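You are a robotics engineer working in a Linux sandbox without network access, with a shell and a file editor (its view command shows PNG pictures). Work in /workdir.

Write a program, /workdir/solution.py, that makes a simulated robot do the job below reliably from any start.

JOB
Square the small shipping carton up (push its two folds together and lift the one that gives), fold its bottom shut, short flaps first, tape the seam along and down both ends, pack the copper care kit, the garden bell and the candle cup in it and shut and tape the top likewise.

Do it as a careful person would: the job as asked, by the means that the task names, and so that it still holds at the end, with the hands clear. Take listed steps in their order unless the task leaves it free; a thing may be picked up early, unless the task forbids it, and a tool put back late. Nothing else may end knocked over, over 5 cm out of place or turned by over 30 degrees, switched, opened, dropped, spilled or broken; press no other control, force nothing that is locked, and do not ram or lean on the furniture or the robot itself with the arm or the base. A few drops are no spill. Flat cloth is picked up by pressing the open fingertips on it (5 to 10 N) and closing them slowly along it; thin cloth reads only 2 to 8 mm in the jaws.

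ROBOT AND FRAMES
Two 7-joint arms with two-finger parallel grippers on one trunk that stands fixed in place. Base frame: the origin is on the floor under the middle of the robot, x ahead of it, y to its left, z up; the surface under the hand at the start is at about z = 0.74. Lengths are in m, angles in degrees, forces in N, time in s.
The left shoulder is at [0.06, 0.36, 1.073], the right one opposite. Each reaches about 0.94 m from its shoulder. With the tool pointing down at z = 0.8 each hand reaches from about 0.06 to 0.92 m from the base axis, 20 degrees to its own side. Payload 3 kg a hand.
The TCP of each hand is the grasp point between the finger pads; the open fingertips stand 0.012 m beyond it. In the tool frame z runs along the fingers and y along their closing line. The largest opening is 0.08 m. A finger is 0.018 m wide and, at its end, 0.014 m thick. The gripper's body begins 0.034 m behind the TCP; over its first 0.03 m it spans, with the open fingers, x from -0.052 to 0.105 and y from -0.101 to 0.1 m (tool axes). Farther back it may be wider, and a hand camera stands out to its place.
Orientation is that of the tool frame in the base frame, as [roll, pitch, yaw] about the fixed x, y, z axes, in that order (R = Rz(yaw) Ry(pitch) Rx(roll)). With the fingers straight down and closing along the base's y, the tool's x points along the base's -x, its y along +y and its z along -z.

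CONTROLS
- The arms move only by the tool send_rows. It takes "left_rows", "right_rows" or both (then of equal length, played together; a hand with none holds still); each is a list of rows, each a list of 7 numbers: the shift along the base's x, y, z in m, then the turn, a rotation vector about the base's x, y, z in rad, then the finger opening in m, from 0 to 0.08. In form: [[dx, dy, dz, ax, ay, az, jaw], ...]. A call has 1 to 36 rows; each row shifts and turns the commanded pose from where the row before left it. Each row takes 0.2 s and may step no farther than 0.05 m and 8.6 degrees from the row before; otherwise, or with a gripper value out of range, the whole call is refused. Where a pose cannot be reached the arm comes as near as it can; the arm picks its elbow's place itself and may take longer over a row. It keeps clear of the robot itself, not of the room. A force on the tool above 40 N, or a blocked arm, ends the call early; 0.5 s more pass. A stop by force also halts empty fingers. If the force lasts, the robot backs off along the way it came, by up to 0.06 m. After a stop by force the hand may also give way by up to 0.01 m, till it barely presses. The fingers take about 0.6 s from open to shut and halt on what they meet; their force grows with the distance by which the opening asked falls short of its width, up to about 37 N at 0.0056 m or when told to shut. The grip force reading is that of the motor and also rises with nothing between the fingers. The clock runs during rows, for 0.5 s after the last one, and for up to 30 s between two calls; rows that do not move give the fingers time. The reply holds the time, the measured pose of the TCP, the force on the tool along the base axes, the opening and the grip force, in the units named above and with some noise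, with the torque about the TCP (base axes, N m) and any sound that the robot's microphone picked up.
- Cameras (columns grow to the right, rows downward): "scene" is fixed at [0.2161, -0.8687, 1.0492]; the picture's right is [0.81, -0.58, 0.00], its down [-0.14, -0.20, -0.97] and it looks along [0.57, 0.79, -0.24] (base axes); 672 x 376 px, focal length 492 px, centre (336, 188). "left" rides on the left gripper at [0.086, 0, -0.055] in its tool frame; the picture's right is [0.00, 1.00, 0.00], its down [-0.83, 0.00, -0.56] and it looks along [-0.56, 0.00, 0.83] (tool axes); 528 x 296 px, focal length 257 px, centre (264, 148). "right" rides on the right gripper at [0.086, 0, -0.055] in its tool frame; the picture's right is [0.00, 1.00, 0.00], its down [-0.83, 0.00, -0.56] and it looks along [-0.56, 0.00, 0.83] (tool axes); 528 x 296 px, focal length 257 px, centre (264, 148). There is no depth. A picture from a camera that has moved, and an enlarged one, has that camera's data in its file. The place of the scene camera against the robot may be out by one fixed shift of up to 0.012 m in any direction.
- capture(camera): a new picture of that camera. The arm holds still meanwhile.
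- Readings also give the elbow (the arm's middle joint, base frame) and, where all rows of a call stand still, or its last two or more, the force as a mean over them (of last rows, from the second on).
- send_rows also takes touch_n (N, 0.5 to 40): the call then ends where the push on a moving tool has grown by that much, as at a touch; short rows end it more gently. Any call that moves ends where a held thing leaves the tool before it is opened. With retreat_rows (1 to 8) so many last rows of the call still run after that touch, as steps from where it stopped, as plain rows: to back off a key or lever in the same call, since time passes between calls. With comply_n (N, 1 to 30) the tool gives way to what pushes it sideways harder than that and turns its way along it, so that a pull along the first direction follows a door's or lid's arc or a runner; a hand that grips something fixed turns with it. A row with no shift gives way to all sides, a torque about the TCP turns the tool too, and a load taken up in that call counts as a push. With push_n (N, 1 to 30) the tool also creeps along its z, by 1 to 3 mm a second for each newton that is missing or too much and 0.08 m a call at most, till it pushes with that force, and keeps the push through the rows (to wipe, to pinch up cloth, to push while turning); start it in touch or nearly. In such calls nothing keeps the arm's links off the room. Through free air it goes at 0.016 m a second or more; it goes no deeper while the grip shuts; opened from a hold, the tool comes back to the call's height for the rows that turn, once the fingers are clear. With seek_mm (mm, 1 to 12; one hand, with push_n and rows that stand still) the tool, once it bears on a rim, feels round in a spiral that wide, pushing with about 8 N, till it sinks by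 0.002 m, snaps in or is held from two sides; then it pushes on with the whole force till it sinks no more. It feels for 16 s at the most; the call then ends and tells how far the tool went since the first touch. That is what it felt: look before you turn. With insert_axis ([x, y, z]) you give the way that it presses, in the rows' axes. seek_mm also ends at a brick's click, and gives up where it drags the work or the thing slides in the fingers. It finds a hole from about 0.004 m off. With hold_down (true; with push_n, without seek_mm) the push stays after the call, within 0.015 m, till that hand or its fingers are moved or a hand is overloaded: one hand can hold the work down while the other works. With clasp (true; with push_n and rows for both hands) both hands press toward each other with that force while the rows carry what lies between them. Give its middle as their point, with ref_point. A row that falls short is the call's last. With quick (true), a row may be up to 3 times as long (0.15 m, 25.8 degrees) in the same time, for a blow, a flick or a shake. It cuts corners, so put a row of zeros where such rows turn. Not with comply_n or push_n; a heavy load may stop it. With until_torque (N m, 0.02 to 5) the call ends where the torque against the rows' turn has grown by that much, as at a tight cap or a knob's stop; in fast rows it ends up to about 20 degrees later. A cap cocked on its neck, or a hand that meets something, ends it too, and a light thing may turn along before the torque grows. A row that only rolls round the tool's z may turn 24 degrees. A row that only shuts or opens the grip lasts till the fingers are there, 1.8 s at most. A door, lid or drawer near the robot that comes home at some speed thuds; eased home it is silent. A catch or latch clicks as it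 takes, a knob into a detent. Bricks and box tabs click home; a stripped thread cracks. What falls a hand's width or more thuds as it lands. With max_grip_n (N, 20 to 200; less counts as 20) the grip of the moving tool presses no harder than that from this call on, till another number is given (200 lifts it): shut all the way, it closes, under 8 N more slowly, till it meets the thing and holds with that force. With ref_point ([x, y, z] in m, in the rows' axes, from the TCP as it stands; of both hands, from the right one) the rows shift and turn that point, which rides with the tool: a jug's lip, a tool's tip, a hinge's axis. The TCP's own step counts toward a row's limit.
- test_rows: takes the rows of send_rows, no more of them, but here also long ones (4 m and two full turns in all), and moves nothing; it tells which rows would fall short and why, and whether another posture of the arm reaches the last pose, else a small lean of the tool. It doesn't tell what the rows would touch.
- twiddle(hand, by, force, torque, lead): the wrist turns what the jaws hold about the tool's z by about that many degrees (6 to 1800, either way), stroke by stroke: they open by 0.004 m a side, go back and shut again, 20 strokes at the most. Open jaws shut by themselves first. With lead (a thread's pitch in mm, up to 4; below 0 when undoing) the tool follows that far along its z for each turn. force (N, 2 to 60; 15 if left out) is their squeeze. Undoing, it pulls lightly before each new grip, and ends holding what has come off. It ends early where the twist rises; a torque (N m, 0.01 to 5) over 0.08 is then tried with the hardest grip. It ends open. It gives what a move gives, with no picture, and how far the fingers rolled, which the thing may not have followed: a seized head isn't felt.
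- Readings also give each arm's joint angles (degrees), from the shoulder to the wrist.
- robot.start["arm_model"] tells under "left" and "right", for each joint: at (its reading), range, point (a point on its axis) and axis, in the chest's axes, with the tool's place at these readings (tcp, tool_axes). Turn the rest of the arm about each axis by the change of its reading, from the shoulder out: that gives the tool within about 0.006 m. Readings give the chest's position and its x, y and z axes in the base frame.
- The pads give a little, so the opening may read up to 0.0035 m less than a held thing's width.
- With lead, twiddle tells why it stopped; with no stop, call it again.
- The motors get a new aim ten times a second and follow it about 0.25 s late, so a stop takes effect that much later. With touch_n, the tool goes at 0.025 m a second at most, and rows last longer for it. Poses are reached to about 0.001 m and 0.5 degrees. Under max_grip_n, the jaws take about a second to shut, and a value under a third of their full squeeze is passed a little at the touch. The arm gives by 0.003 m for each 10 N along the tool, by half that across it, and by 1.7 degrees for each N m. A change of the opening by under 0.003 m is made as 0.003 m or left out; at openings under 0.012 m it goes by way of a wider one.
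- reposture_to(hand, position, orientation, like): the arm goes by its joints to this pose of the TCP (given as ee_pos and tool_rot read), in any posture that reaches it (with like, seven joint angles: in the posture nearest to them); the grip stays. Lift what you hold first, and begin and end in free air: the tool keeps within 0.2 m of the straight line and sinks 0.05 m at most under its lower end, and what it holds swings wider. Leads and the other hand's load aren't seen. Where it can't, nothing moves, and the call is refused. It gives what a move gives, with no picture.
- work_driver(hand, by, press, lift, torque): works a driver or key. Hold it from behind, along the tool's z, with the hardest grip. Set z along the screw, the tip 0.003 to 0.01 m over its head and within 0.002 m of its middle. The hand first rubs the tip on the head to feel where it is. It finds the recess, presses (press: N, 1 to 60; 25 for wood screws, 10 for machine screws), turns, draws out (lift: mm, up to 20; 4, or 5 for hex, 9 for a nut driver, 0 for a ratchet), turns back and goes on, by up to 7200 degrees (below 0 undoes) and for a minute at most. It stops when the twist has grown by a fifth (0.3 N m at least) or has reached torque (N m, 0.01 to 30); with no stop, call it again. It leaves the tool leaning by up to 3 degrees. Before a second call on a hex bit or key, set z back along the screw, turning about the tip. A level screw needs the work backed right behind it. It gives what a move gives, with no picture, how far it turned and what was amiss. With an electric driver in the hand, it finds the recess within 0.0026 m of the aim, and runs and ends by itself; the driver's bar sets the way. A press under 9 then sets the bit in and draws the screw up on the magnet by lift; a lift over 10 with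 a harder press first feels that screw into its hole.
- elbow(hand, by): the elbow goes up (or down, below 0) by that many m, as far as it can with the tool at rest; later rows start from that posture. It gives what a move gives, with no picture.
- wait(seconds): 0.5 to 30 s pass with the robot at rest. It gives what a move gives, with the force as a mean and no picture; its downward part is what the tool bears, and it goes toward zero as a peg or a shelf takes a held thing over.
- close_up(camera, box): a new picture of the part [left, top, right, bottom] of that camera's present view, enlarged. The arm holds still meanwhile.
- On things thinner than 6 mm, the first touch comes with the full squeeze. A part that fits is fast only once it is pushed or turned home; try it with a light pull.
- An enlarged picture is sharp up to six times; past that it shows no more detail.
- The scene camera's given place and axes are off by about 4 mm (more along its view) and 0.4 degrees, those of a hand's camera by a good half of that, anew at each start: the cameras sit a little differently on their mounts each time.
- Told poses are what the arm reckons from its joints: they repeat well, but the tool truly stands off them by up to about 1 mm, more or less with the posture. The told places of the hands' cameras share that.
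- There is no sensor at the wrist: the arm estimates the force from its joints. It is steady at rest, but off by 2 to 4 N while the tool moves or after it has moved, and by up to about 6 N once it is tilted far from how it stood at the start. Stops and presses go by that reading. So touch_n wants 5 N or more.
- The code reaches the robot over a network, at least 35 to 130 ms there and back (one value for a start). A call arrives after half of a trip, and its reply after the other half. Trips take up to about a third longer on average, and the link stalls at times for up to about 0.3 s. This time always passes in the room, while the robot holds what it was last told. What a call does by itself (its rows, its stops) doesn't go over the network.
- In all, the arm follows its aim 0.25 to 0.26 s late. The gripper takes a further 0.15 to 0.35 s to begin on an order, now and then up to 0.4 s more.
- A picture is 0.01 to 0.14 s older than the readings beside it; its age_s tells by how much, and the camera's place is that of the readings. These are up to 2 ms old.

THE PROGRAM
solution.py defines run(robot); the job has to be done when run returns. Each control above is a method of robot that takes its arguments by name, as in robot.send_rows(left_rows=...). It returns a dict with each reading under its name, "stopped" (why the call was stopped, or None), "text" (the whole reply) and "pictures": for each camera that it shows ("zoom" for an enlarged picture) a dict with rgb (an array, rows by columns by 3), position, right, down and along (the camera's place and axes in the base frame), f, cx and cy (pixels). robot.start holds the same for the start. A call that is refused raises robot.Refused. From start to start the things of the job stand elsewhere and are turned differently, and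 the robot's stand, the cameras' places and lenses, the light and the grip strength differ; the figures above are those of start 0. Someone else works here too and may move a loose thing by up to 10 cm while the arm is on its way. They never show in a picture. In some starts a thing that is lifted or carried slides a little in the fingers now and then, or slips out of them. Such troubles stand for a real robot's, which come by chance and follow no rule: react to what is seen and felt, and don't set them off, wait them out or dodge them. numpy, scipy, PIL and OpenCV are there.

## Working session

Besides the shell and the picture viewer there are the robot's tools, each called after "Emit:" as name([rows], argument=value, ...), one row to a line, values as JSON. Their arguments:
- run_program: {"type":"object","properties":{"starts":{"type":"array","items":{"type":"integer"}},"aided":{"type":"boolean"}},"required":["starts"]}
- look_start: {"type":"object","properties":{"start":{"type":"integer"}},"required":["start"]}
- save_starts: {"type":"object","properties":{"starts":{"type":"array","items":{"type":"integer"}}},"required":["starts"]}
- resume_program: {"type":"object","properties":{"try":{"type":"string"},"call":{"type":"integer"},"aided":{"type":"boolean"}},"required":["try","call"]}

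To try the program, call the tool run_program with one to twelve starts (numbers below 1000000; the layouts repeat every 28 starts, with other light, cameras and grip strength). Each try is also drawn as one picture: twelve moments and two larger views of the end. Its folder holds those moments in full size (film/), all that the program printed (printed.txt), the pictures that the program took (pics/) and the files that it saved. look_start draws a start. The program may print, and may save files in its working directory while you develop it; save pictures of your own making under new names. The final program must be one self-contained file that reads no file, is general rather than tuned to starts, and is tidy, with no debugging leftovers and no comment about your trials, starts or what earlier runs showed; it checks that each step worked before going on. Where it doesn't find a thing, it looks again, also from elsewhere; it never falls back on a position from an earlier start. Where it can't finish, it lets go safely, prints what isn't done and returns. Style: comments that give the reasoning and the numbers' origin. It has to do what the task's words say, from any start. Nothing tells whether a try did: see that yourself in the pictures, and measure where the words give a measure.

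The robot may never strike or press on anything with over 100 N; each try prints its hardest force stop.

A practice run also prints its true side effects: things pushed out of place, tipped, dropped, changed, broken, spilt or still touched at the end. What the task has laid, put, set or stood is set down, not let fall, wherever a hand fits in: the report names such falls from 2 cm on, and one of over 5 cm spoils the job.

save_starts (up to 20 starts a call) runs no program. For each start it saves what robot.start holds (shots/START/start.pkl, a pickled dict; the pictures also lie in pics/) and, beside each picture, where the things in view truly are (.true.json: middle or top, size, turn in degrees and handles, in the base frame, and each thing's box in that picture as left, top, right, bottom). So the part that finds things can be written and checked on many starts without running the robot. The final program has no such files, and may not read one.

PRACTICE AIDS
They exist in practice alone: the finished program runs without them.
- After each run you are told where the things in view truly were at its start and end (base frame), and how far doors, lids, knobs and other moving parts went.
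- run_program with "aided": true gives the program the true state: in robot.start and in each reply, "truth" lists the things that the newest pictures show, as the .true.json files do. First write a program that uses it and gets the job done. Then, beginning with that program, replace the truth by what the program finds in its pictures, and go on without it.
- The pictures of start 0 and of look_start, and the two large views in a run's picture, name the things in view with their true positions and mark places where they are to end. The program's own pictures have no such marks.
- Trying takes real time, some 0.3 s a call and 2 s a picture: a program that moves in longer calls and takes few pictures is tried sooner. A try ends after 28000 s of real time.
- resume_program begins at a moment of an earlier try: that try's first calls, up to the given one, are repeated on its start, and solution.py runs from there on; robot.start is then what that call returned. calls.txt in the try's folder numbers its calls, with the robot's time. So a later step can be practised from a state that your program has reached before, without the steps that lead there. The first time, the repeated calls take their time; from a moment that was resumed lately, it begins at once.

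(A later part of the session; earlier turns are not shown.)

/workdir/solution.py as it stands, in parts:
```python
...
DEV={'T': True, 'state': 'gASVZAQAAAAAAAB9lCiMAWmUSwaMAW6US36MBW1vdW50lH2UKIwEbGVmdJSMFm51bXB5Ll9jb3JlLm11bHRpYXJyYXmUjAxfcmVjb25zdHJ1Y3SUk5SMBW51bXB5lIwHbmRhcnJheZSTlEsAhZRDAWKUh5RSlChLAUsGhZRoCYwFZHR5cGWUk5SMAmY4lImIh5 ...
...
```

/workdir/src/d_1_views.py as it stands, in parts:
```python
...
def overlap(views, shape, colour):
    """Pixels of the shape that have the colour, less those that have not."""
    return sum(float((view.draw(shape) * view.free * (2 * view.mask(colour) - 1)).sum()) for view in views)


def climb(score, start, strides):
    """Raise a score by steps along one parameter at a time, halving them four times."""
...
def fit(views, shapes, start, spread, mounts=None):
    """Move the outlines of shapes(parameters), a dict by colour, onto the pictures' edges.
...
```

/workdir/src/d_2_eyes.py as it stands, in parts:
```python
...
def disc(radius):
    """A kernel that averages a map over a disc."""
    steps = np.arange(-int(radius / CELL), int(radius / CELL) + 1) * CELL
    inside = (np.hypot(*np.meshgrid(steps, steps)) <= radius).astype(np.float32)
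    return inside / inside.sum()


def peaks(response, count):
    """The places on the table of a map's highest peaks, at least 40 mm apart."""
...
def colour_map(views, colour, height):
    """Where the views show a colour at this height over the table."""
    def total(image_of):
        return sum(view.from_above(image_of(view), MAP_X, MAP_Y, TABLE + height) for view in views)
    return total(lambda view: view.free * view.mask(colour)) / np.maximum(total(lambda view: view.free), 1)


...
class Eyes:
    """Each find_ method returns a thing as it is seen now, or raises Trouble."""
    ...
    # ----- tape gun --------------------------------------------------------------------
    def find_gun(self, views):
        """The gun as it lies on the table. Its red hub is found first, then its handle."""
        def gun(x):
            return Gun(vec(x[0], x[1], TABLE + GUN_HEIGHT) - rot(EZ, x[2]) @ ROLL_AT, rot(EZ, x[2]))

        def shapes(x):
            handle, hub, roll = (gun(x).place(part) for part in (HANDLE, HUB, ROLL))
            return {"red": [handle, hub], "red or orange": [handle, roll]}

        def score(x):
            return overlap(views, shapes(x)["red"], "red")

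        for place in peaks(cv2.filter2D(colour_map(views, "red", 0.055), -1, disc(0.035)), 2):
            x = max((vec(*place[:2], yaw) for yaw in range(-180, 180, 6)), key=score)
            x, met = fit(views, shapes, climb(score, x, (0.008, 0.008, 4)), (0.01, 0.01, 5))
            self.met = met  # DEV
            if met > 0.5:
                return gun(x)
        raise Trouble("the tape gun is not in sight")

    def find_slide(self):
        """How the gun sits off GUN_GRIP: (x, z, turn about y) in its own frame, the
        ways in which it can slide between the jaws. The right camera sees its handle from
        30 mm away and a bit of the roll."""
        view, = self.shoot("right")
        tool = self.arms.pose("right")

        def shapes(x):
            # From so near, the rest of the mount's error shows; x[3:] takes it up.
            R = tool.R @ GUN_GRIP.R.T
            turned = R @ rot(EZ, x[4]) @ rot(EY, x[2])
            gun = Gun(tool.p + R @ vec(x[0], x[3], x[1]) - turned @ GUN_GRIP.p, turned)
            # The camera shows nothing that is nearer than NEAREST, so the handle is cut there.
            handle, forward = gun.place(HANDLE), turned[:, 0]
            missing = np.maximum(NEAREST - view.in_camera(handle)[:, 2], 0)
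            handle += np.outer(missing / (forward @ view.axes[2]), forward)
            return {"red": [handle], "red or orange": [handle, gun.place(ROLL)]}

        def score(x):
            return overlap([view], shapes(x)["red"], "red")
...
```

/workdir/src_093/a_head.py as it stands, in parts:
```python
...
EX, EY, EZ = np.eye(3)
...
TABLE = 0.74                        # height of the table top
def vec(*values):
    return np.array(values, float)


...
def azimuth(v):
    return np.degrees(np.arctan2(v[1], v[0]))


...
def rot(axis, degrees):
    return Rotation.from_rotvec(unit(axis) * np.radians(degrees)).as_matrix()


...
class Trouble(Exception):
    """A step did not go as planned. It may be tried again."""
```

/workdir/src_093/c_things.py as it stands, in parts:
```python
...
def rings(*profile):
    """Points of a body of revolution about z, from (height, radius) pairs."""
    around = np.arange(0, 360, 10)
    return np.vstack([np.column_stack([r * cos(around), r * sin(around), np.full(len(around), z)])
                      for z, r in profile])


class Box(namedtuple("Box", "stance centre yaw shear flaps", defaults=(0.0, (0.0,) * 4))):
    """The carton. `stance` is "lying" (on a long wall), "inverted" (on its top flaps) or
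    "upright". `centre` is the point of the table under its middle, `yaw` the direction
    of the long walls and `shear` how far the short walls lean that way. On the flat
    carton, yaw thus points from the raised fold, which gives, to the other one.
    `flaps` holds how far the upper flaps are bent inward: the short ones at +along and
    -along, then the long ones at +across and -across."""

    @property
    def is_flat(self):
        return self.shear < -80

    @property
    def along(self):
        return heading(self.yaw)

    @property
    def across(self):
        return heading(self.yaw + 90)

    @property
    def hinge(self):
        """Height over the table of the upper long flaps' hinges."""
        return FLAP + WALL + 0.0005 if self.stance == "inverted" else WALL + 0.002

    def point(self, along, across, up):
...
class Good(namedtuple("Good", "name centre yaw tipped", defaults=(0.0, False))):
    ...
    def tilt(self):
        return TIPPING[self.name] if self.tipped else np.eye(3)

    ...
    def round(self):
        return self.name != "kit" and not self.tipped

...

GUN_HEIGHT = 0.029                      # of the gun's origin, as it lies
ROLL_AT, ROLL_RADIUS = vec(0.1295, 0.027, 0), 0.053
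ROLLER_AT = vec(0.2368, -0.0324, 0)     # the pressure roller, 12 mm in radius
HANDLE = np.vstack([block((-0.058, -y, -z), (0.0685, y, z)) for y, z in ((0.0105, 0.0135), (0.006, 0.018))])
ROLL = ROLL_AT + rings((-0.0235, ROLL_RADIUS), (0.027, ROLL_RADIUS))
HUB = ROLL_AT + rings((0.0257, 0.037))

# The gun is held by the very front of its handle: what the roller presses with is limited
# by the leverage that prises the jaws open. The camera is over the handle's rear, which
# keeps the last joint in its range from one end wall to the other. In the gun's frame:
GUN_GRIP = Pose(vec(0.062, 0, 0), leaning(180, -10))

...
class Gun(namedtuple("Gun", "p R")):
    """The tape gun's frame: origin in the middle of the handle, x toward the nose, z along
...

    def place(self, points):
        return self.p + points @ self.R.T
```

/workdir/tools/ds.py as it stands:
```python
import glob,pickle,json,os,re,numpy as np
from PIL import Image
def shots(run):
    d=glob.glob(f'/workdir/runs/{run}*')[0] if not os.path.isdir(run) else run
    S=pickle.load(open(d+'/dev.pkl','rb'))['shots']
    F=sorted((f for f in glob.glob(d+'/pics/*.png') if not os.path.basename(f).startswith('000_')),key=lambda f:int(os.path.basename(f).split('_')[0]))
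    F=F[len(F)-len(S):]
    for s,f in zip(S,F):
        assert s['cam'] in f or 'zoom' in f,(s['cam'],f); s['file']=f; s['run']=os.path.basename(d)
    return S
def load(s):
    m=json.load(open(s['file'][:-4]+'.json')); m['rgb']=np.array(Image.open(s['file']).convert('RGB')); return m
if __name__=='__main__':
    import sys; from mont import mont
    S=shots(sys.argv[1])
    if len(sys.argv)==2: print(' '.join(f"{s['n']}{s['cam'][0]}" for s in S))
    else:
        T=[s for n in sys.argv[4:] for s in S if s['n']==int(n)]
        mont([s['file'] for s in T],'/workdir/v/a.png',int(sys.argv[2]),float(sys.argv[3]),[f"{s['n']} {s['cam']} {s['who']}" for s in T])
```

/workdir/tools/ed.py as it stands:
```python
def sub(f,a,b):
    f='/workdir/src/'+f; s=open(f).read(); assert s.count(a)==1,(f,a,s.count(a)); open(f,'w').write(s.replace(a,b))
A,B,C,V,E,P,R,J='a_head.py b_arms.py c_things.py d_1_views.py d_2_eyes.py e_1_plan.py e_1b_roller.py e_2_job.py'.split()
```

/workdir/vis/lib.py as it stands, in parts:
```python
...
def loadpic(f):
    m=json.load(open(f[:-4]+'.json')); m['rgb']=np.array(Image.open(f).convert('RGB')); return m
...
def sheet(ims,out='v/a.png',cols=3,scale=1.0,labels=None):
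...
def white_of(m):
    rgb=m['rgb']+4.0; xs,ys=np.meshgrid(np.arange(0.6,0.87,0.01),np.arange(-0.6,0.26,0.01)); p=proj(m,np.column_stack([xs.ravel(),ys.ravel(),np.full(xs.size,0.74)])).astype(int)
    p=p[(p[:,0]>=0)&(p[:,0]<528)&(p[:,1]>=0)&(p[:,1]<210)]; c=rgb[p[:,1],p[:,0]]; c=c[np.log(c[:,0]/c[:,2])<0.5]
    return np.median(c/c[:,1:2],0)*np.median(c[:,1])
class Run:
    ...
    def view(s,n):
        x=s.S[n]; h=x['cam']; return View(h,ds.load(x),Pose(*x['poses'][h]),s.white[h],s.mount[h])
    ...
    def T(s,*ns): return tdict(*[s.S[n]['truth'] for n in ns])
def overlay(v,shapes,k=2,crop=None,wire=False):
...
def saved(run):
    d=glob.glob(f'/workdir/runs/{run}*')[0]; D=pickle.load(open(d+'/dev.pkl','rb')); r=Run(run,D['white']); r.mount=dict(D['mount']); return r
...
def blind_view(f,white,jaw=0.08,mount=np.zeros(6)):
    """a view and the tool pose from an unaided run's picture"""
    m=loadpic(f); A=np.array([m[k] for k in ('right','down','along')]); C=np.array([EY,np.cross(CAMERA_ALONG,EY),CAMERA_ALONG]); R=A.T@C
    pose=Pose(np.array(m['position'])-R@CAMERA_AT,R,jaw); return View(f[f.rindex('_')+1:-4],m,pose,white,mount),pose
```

Emit:
resume_program(try="094_start148", call=126, aided=true)

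```text
start 148: the program ran to its end; ended at 308 s after 49 calls; force stops 0; side effects: ship carton back bottom is still touched; ship carton front bottom is still touched; picture: runs/098_start148/film.png
truly, at the start (base frame, m): small shipping carton middle [0.691, -0.146, 0.742], turned -74.0 degrees; copper care kit middle [0.8, 0.209, 0.756], turned -37.0 degrees; small shipping carton inside top [0.644, -0.16, 0.818], turned -74.0 degrees; garden bell middle [0.849, 0.036, 0.765], turned -115.0 degrees; candle cup middle [0.674, 0.238, 0.759], turned 140.0 degrees; small shipping carton left bottom flap middle [0.595, -0.137, 0.748], turned to 0.0 degrees (shut 90.0, open 0.0); small shipping carton front bottom flap middle [0.601, -0.172, 0.742], turned to 0.0 degrees (shut 90.0, open 0.0); small shipping carton back bottom flap middle [0.643, -0.316, 0.751], turned to 0.0 degrees (shut 90.0, open 0.0); small shipping carton left wall middle [0.681, -0.112, 0.748], turned to 2.0 degrees (shut 90.0, open 0.0); small shipping carton right bottom flap middle [0.656, -0.349, 0.744], turned to -0.0 degrees (shut 90.0, open 0.0); small shipping carton back wall middle [0.733, -0.29, 0.751], turned to 178.0 degrees (shut 90.0, open 0.0); small shipping carton right wall middle [0.743, -0.324, 0.744], turned to 2.0 degrees (shut 90.0, open 0.0); small shipping carton left top flap middle [0.768, -0.087, 0.748], turned to 0.0 degrees (shut 90.0, open 0.0); small shipping carton front top flap middle [0.781, -0.12, 0.742], turned to 0.0 degrees (shut 90.0, open 0.0); small shipping carton back top flap middle [0.823, -0.264, 0.751], turned to 0.0 degrees (shut 90.0, open 0.0)
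truly, at the end (base frame, m): small shipping carton middle [0.685, -0.027, 0.871], turned -180.0 degrees; copper care kit middle [0.78, 0.216, 0.756], turned -90.0 degrees; small shipping carton inside top [0.685, -0.103, 0.921], turned -180.0 degrees; garden bell middle [0.601, 0.182, 0.765], turned -54.0 degrees; candle cup middle [0.674, 0.238, 0.759], turned 140.0 degrees; small shipping carton right bottom flap middle [0.608, -0.105, 0.922], turned to 92.0 degrees (shut 90.0, open 0.0); small shipping carton right wall middle [0.57, -0.104, 0.871], turned to 87.4 degrees (shut 90.0, open 0.0); small shipping carton back bottom flap middle [0.678, -0.142, 0.927], turned to 90.4 degrees (shut 90.0, open 0.0); small shipping carton front bottom flap middle [0.685, -0.065, 0.927], turned to 90.5 degrees (shut 90.0, open 0.0); small shipping carton back wall middle [0.679, -0.18, 0.871], turned to 92.6 degrees (shut 90.0, open 0.0); small shipping carton left bottom flap middle [0.756, -0.101, 0.918], turned to 98.0 degrees (shut 90.0, open 0.0); small shipping carton right top flap middle [0.57, -0.104, 0.781], turned to 0.0 degrees (shut 90.0, open 0.0); red tape gun middle [0.732, -0.416, 0.789], turned 178.0 degrees; small shipping carton back top flap middle [0.679, -0.179, 0.778], turned to 1.1 degrees (shut 90.0, open 0.0); carton leaflet middle [1.024, -0.291, 0.873], turned -101.0 degrees
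truly, parts that move: small shipping carton left bottom flap turns from 90 (shut) to 0 (open) degrees: 0 at the start, 0 to 165.2 on the way, 98 at the end; small shipping carton front bottom flap turns from 90 (shut) to 0 (open) degrees: 0 at the start, 0 to 90.5 on the way, 90.5 at the end; small shipping carton back bottom flap turns from 90 (shut) to 0 (open) degrees: 0 at the start, -5.2 to 90.4 on the way, 90.4 at the end; small shipping carton left wall turns from 90 (shut) to 0 (open) degrees: 2 at the start, 2 to 129.8 on the way, 87.4 at the end; small shipping carton right bottom flap turns from 90 (shut) to 0 (open) degrees: -0 at the start, -0 to 154.9 on the way, 92 at the end; small shipping carton back wall turns from 90 (shut) to 0 (open) degrees: 178 at the start, 50.2 to 178 on the way, 92.6 at the end; small shipping carton right wall turns from 90 (shut) to 0 (open) degrees: 2 at the start, 2 to 129.8 on the way, 87.4 at the end; small shipping carton left top flap turns from 90 (shut) to 0 (open) degrees: 0 at the start, 0 to 0 on the way, -0 at the end
13 {'centre': [0.609, -0.391, 0.769], 'yaw': -67.0, 'tilt': 0, 'handles': [[0.556, -0.312, 0.769]]}
15 {'centre': [0.732, -0.416, 0.789], 'yaw': 178.0, 'tilt': 90, 'handles': [[0.825, -0.419, 0.772]]}
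ok 16 calls 175
```

```bash
cd /workdir && python3 - <<'EOF'
exec(open('/workdir/vis/lib.py').read())
r=saved('098'); ns=sorted(r.S)[-5:]; print(ns)
sheet([r.view(n).picture['rgb'] for n in ns[1:]],cols=2,scale=1.35,labels=ns[1:])
EOF
grep -h "gun" runs/082_start26/printed.txt runs/079_start26/printed.txt | head -5; python3 - <<'EOF'
exec(open('/workdir/vis/lib.py').read())
for d in sorted(glob.glob('runs/0[6-9]*/dev.pkl')):
    try: D=pickle.load(open(d,'rb'))
    except Exception: continue
    seen=set()
    for s in D['shots']:
        for t in s['truth'] or []:
            if t['name']=='red tape gun' and t['tilt']>5 and t['centre'][2]<0.83 and 'search' not in seen and s['who'].startswith(('take_gun','look_at_box')):
                seen.add('search'); print(d[5:-8],s['n'],t['centre'],t['yaw'],t['tilt'],t['handles'])
EOF
```

```text
[167, 169, 171, 173, 175]
Trying to tape the bottom: the tape gun is not in sight
Trying to tape the bottom: the tape gun is not in sight
Trying to tape the bottom: the tape gun is not in sight
Trying to tape the bottom: the tape gun is not in sight
082_start26 197 [0.859, -0.326, 0.767] -121.0 176 [[0.922, -0.255, 0.761]]
```

View /workdir/v/a.png

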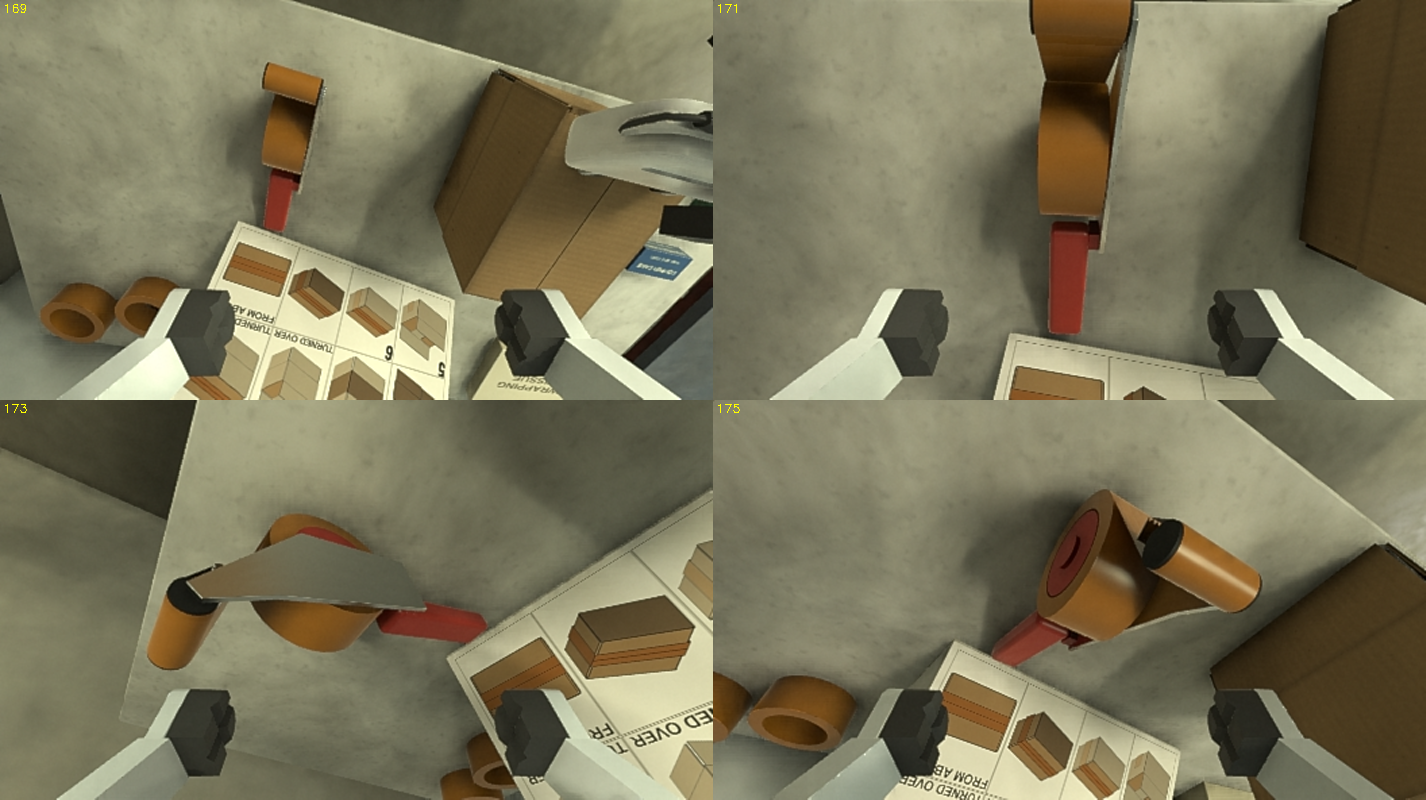

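```bash
cd /workdir && python3 - <<'EOF'
exec(open('/workdir/tools/ed.py').read())
sub(C,'''GUN_HEIGHT = 0.029                      # of the gun's origin, as it lies
ROLL_AT, ROLL_RADIUS = vec(0.1295, 0.027, 0), 0.053
ROLLER_AT = vec(0.2368, -0.0324, 0)     # the pressure roller, 12 mm in radius
''','''GUN_HEIGHT = 0.029                      # of the gun's origin, as it lies
ROLL_AT, ROLL_RADIUS = vec(0.1295, 0.027, 0), 0.053
ROLLER_AT = vec(0.2368, -0.0324, 0)     # the pressure roller
''')
sub(C,'''HUB = ROLL_AT + rings((0.0257, 0.037))
''','''HUB = ROLL_AT + rings((0.0257, 0.037))
ROLLER = ROLLER_AT + rings((-0.024, 0.012), (0.024, 0.012))
# After a fall the gun can stand on edge: on the end of its handle and on the roll or the
# roller. These are its tilts and the heights of its origin.
GUN_ON_EDGE = (rot(EY, -21) @ rot(EX, -90), 0.032), (rot(EY, -6.5) @ rot(EX, 90), 0.017)
''')
sub(C,'''    def place(self, points):
''','''    @property
    def yaw(self):
        return azimuth(self.R[:, 0])

    @property
    def lies_flat(self):
        return self.R[2, 2] > 0.9

    def place(self, points):
''')
s=open('/workdir/src/'+E).read(); a=s.index('    def find_gun(self, views):'); b=s.index('    def find_slide(self):')
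s=s[:a]+'''    def find_gun(self, views):
        """The gun as it lies on the table, found by its red hub; or else standing on edge,
        found by its red handle."""
        for place in peaks(cv2.filter2D(colour_map(views, "red", 0.055), -1, disc(0.035)), 2):
            gun, met = self.fit_gun(views, place, np.eye(3), GUN_HEIGHT)
            self.met = met  # DEV
            if met > 0.5:
                return gun
        fits = [self.fit_gun(views, place, tilt, height) for tilt, height in GUN_ON_EDGE
                for place in peaks(cv2.filter2D(colour_map(views, "red", height), -1, disc(0.03)), 2)]
        gun, met = max(fits, key=lambda entry: entry[1], default=(None, 0.0))
        self.met = met; self.more = [round(entry[1], 2) for entry in fits]  # DEV
        if met < 0.55:
            raise Trouble("the tape gun is not in sight")
        return gun

    @staticmethod
    def fit_gun(views, place, tilt, height):
        flat = tilt[2, 2] > 0.9

        def gun(x):
            R = rot(EZ, x[2]) @ tilt
            return Gun(vec(x[0], x[1], TABLE + height) - R @ ROLL_AT * flat, R)

        def shapes(x):
            handle, hub, roll, roller = (gun(x).place(part) for part in (HANDLE, HUB, ROLL, ROLLER))
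            if flat:
                return {"red": [handle, hub], "red or orange": [handle, roll]}
            return {"red": [handle], "orange": [roll, roller]}

        def score(x):
            return sum(overlap(views, shape, colour) for colour, shape in shapes(x).items()
                       if colour != "red or orange")

        x = max((vec(*place[:2], yaw) for yaw in range(-180, 180, 6)), key=score)
        x, met = fit(views, shapes, climb(score, x, (0.008, 0.008, 4)), (0.01, 0.01, 5))
        return gun(x), met

'''+s[b:]
open('/workdir/src/'+E,'w').write(s)
EOF
cat > vis/t34.py <<'EOF'
exec(open('/workdir/vis/lib.py').read())
ims=[];labels=[]
def show(v,tag,T=None):
    E=Eyes(None,None); E.more=None
    try: g=E.find_gun([v])
    except Trouble: print(tag,'none',E.met,E.more); return
    print(tag,g.p,round(g.yaw),g.R[2].round(1),round(E.met,2),E.more,T and (T['handles'],T['yaw'],T['tilt']))
    ims.append(overlay(v,{'red':[g.place(HANDLE)],'orange':[g.place(ROLL),g.place(ROLLER)]},k=2,crop=(450,400))); labels.append(tag)
r=saved('098')
for n in sorted(r.S)[-5:]: show(r.view(n),n,r.T(n).get('red tape gun'))
d='runs/093_start149/pics'; W=white_of(loadpic(d+'/003_right.png'))
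for n in (206,208,210,212): show(blind_view(f'{d}/{n}_right.png',W)[0],n)
r=saved('082_start26')
for n in [n for n in sorted(r.S) if n>=197 and r.S[n]['who'].startswith('take_gun')][:4]: show(r.view(n),n,r.T(n).get('red tape gun'))
sheet(ims,cols=5,scale=0.62,labels=labels)
EOF
python3 vis/t34.py
```

```text
167 none 0.4172661870503597 [0.39, 0.39, 0.42, 0.42]
169 [ 0.8282 -0.4168  0.772 ] 179 [ 0.4 -0.9  0. ] 0.6 [0.6, 0.6, 0.37, 0.37] ([[0.825, -0.419, 0.772]], 178.0, 90)
171 none 0.44390243902439025 [0.44, 0.44, 0.44, 0.44]
173 none 0.14705882352941177 [0.15, 0.11, 0.14, 0.14]
175 none 0.30434782608695654 [0.29, 0.29, 0.3, 0.3]
206 [ 0.6275 -0.2666  0.772 ] -63 [ 0.4 -0.9  0. ] 0.58 [0.58, 0.58, 0.33, 0.33] None
208 [ 0.6274 -0.2742  0.772 ] 161 [ 0.4 -0.9  0. ] 0.6 [0.6, 0.38, 0.56, 0.6] None
210 [ 0.6282 -0.2673  0.772 ] -63 [ 0.4 -0.9  0. ] 0.57 [0.56, 0.57, 0.4, 0.39] None
212 none 0.14814814814814814 [0.14, 0.14, 0.14, 0.15]
197 none 0.21666666666666667 [0.16, 0.18, 0.22, 0.22]
199 none 0.16 [0.16, 0.06, 0.06, 0.06]
201 none 0.23529411764705882 [0.24, 0.19, 0.18, 0.0]
219 [ 0.944  -0.2231  0.772 ] 62 [ 0.4 -0.9  0. ] 0.76 [0.76, 0.24, 0.76, 0.15] None
```

View /workdir/v/a.png

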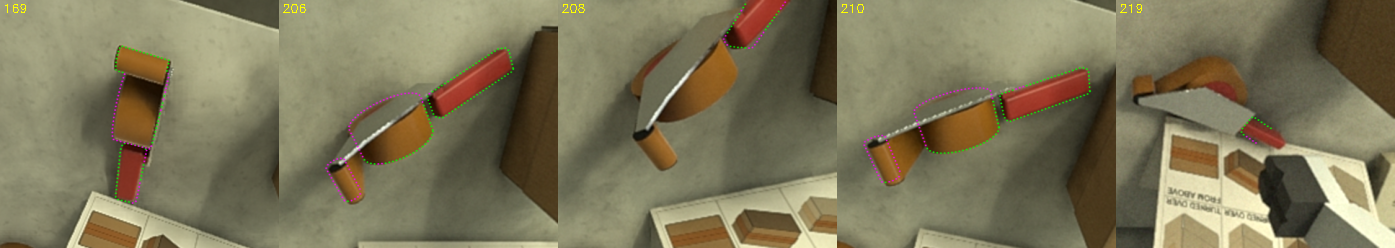

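```bash
cd /workdir && ls && wc -l src/*.py && cat src/a_head.py src/b_arms.py
```

```text
__pycache__
ex
pics
runs
shots
solution.py
src
src_071
src_082
src_086
src_092
src_093
src_truth
start0
tools
v
vis
    81 src/a_head.py
   170 src/b_arms.py
   152 src/c_things.py
   196 src/d_1_views.py
   332 src/d_2_eyes.py
   140 src/dev.py
   146 src/e_1_plan.py
    80 src/e_1b_roller.py
   780 src/e_2_job.py
  2077 total
"""Set up a flat shipping carton, tape its bottom, pack three things, tape its top.

The work is done at one place in front of the robot that both arms reach well:
  1. the goods are parked to the left of that place and the flat carton is slid onto it,
  2. the carton is squared into a tube and stood on its top flaps,
  3. the bottom, now uppermost, is folded (short flaps first) and taped,
  4. the box is turned over and packed, and the top is folded and taped the same way.
Things are found by fitting their known shapes to the hand cameras' pictures. Every step
looks first and checks afterwards, and is repeated if the check fails.

Lengths are in m, angles in degrees, all in the robot's base frame unless said otherwise.
"""
from collections import namedtuple
from itertools import islice

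import cv2
import numpy as np
from scipy.spatial.transform import Rotation

# ---------------------------------------------------------------------------------------
# Geometry
# ---------------------------------------------------------------------------------------
EX, EY, EZ = np.eye(3)
DOWN = np.diag([-1.0, 1.0, -1.0])   # fingers down, closing along y, camera toward the robot
TABLE = 0.74                        # height of the table top


def vec(*values):
    return np.array(values, float)


def unit(v):
    return v / np.linalg.norm(v)


def sin(degrees):
    return np.sin(np.radians(degrees))


def cos(degrees):
    return np.cos(np.radians(degrees))


def wrap(angle, period=360.0):
    """The equivalent angle that is nearest to zero."""
    return (angle + period / 2) % period - period / 2


def heading(degrees):
    return vec(cos(degrees), sin(degrees), 0)


def azimuth(v):
    return np.degrees(np.arctan2(v[1], v[0]))


def at_height(p, z):
    return vec(p[0], p[1], z)


def rot(axis, degrees):
    return Rotation.from_rotvec(unit(axis) * np.radians(degrees)).as_matrix()


def rotvec(R):
    return Rotation.from_matrix(R).as_rotvec()


def matrix(rotation_vector):
    return Rotation.from_rotvec(rotation_vector).as_matrix()


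def leaning(toward, lean=0.0):
    """Tool axes with the camera on the side `toward` (an azimuth) and the fingers tilted
    from straight down by `lean` to that side, which lifts the camera."""
    return rot(EZ, toward) @ rot(EY, -lean) @ np.diag([1.0, -1.0, -1.0])


class Trouble(Exception):
    """A step did not go as planned. It may be tried again."""


# ---------------------------------------------------------------------------------------
# Arms
# ---------------------------------------------------------------------------------------
Pose = namedtuple("Pose", "p R jaw", defaults=(None, None))   # None: stays as it is
HANDS = ("left", "right")
SIDE = {"left": 1, "right": -1}
SHOULDER = {hand: vec(0.06, 0.36 * SIDE[hand], 1.073) for hand in HANDS}
OPEN = 0.08
CAMERA_AT = vec(0.086, 0, -0.055)          # hand camera, tool frame
CAMERA_ALONG = unit(vec(-0.56, 0, 0.83))
# Fingers are 18 mm wide and end 12 mm beyond the TCP, so these are the two edges of their
# ends. A tool that leans touches with one of them.
TIP_CAMERA_SIDE = vec(0.009, 0, 0.012)
TIP_FAR_SIDE = vec(-0.009, 0, 0.012)
TIP_MIDDLE = vec(0, 0, 0.012)
# The last joint spans 328 degrees. As a twist about the vertical from DOWN, the middle of
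# that span is here; a hand must not be turned through the side opposite to it.
TWIST_MIDDLE = {"left": -60.0, "right": 60.0}


def tip_pose(point, R, jaw=None, tip=TIP_CAMERA_SIDE):
    """The pose that puts an edge of the fingertips at `point`."""
    return Pose(point - R @ tip, R, jaw)


def view_pose(target, turn, slant, distance):
    """The pose from which the hand camera sees `target` in the middle of its picture,
    `slant` off the vertical, looking toward the azimuth `turn`."""
    R = rot(EZ, turn) @ rot(EY, 34.0 - slant) @ DOWN      # the camera is mounted at 34 degrees
    return Pose(target - R @ (CAMERA_ALONG * distance + CAMERA_AT), R, OPEN)


def swing_twist(hand, R):
    """Split a tool orientation into its lean (a rotation vector) and its twist."""
    axis = np.cross(-EZ, R[:, 2])
    size = np.linalg.norm(axis)
    swing = axis / max(size, 1e-9) * np.arctan2(size, -R[2, 2])
    twist = azimuth((matrix(swing).T @ R @ DOWN.T)[:, 0])
    return swing, TWIST_MIDDLE[hand] + wrap(twist - TWIST_MIDDLE[hand])


class Arms:
    """Turns absolute poses into the robot's relative rows, and failures into Trouble."""

    def __init__(self, robot):
        self.robot = robot
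        self.reading = robot.start
        self.heard = ""
        self.aim = {}
        for hand in HANDS:
            self.aim[hand] = self.pose(hand)

    def pose(self, hand):
        angles = self.reading[hand + "_tool_rot"]
        return Pose(vec(*self.reading[hand + "_ee_pos"]),
                    Rotation.from_euler("xyz", angles, degrees=True).as_matrix(),
                    self.gap(hand))

    def gap(self, hand):
        return min(max(self.reading[hand + "_finger_gap"], 0.0), OPEN)

    def force(self, hand):
        return vec(*self.reading[hand + "_ft_force"])

    def _aim_from_reading(self, hands):
        for hand in hands:
            self.aim[hand] = self.pose(hand)._replace(jaw=self.aim[hand].jaw)

    def _filled(self, pose, before):
        return Pose(*(old if new is None else new for new, old in zip(pose, before)))

    def move(self, speed=0.2, turn=35.0, touch=None, **ways):
        """Move in straight lines through `left=` and/or `right=`, each a Pose or a list
        of them (lists of equal length are played together). Speeds are in m/s and deg/s.
        With `touch` (N) the move ends at a contact; returns whether it did."""
        ways = {h: [way] if isinstance(way, Pose) else way for h, way in ways.items()}
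        rows = {hand: [] for hand in ways}
        now = {hand: self.aim[hand] for hand in ways}
        for poses in zip(*ways.values()):
            goal = {h: self._filled(pose, now[h]) for h, pose in zip(ways, poses)}
            step = {h: np.r_[goal[h].p - now[h].p, rotvec(goal[h].R @ now[h].R.T)] for h in ways}
            # A row lasts 0.2 s and may go 0.05 m and 8.6 degrees.
            count = max(max(np.linalg.norm(s[:3]) / min(0.2 * speed, 0.049),
                            np.degrees(np.linalg.norm(s[3:])) / min(0.2 * turn, 8.4))
                        for s in step.values())
            count = max(1, int(np.ceil(count - 1e-6)))
            for hand in ways:
                rows[hand] += [[*map(float, step[hand] / count), float(goal[hand].jaw)]] * count
            now = goal
        options = {} if touch is None else {"touch_n": touch}
        for first in range(0, len(next(iter(rows.values()))), 36):
            part = {hand: rows[hand][first:first + 36] for hand in ways}
            try:
                reply = self.robot.send_rows(**{h + "_rows": part[h] for h in ways}, **options)
            except self.robot.Refused as refusal:
                raise Trouble(f"a move was refused ({refusal})")
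            self.reading = reply
            self.heard += "".join(line for line in reply["text"].splitlines() if "heard" in line)
            for hand in ways:
                p, R, jaw = self.aim[hand]
                for row in part[hand]:
                    p, R, jaw = p + row[:3], matrix(row[3:6]) @ R, row[6]
                self.aim[hand] = Pose(p, R, jaw)
            if reply["stopped"] or "out of reach" in reply["text"]:
                self._aim_from_reading(ways)
                reason = reply["stopped"] or "a pose was out of reach"
                if touch is not None and "as was asked" in reason:
                    return True
                raise Trouble(reason)
        return False

    def _legs(self, ways):
        """Cut free-air moves into legs along which lean and twist change evenly and
        apart, so that the wrist takes the way round that its last joint allows."""
        ways = {h: [way] if isinstance(way, Pose) else way for h, way in ways.items()}
        legs = {hand: [] for hand in ways}
        now = {hand: self.aim[hand] for hand in ways}
        for poses in zip(*ways.values()):
            goal = {h: self._filled(pose, now[h]) for h, pose in zip(ways, poses)}
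            ends = {h: (*swing_twist(h, now[h].R), *swing_twist(h, goal[h].R)) for h in ways}
            count = 1 + int(max(abs(e[3] - e[1]) for e in ends.values()) / 33)
            for hand, (swing0, twist0, swing1, twist1) in ends.items():
                for t in np.arange(1, count + 1) / count:
                    lean = matrix(swing0 + t * (swing1 - swing0))
                    R = lean @ rot(EZ, twist0 + t * (twist1 - twist0)) @ DOWN
                    p = now[hand].p + t * (goal[hand].p - now[hand].p)
                    legs[hand].append(Pose(p, R, goal[hand].jaw))
            now = goal
        return legs

    def fly(self, speed=0.24, **ways):
        """Like move, but through free air. On arrival the aim is set to the measured
        pose, which clears any offset that earlier stops have left."""
        # Two rows at rest let the arm catch up with its aim before it is read.
        legs = {hand: way + way[-1:] * 2 for hand, way in self._legs(ways).items()}
        self.move(speed=speed, turn=42, **legs)
        self._aim_from_reading(ways)

    def can_fly(self, hand, way):
        rows, now = [], self.aim[hand]
        for pose in self._legs({hand: way})[hand]:
            rows.append([*map(float, np.r_[pose.p - now.p, rotvec(pose.R @ now.R.T)]), OPEN])
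            now = pose
        try:
            return "every row is in reach" in self.robot.test_rows(**{hand + "_rows": rows})["text"]
        except self.robot.Refused:
            return False

    def shifted(self, hand, by, jaw=None):
        return Pose(self.aim[hand].p + by, None, jaw)

    def grip(self, hand, jaw):
        """Open or shut the fingers and return their opening once they have come to rest."""
        self.move(**{hand: [Pose(None, None, jaw)] * 3})
        return self.gap(hand)

    def wait(self, seconds):
        self.reading = self.robot.wait(seconds=seconds)

    def take_posture(self, hand, pose, joints):
        """Go by the joints to a pose that they reach at about these angles."""
        if np.abs(vec(*self.reading[hand + "_joint angles"]) - joints).max() > 8:
            angles = Rotation.from_matrix(pose.R).as_euler("xyz", degrees=True)
            try:
                self.reading = self.robot.reposture_to(
                    hand=hand, position=pose.p.tolist(), orientation=angles.tolist(), like=list(joints))
            except self.robot.Refused:
                self.reading = self.robot.elbow(hand=hand, by=0.3)
            self._aim_from_reading([hand])
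```

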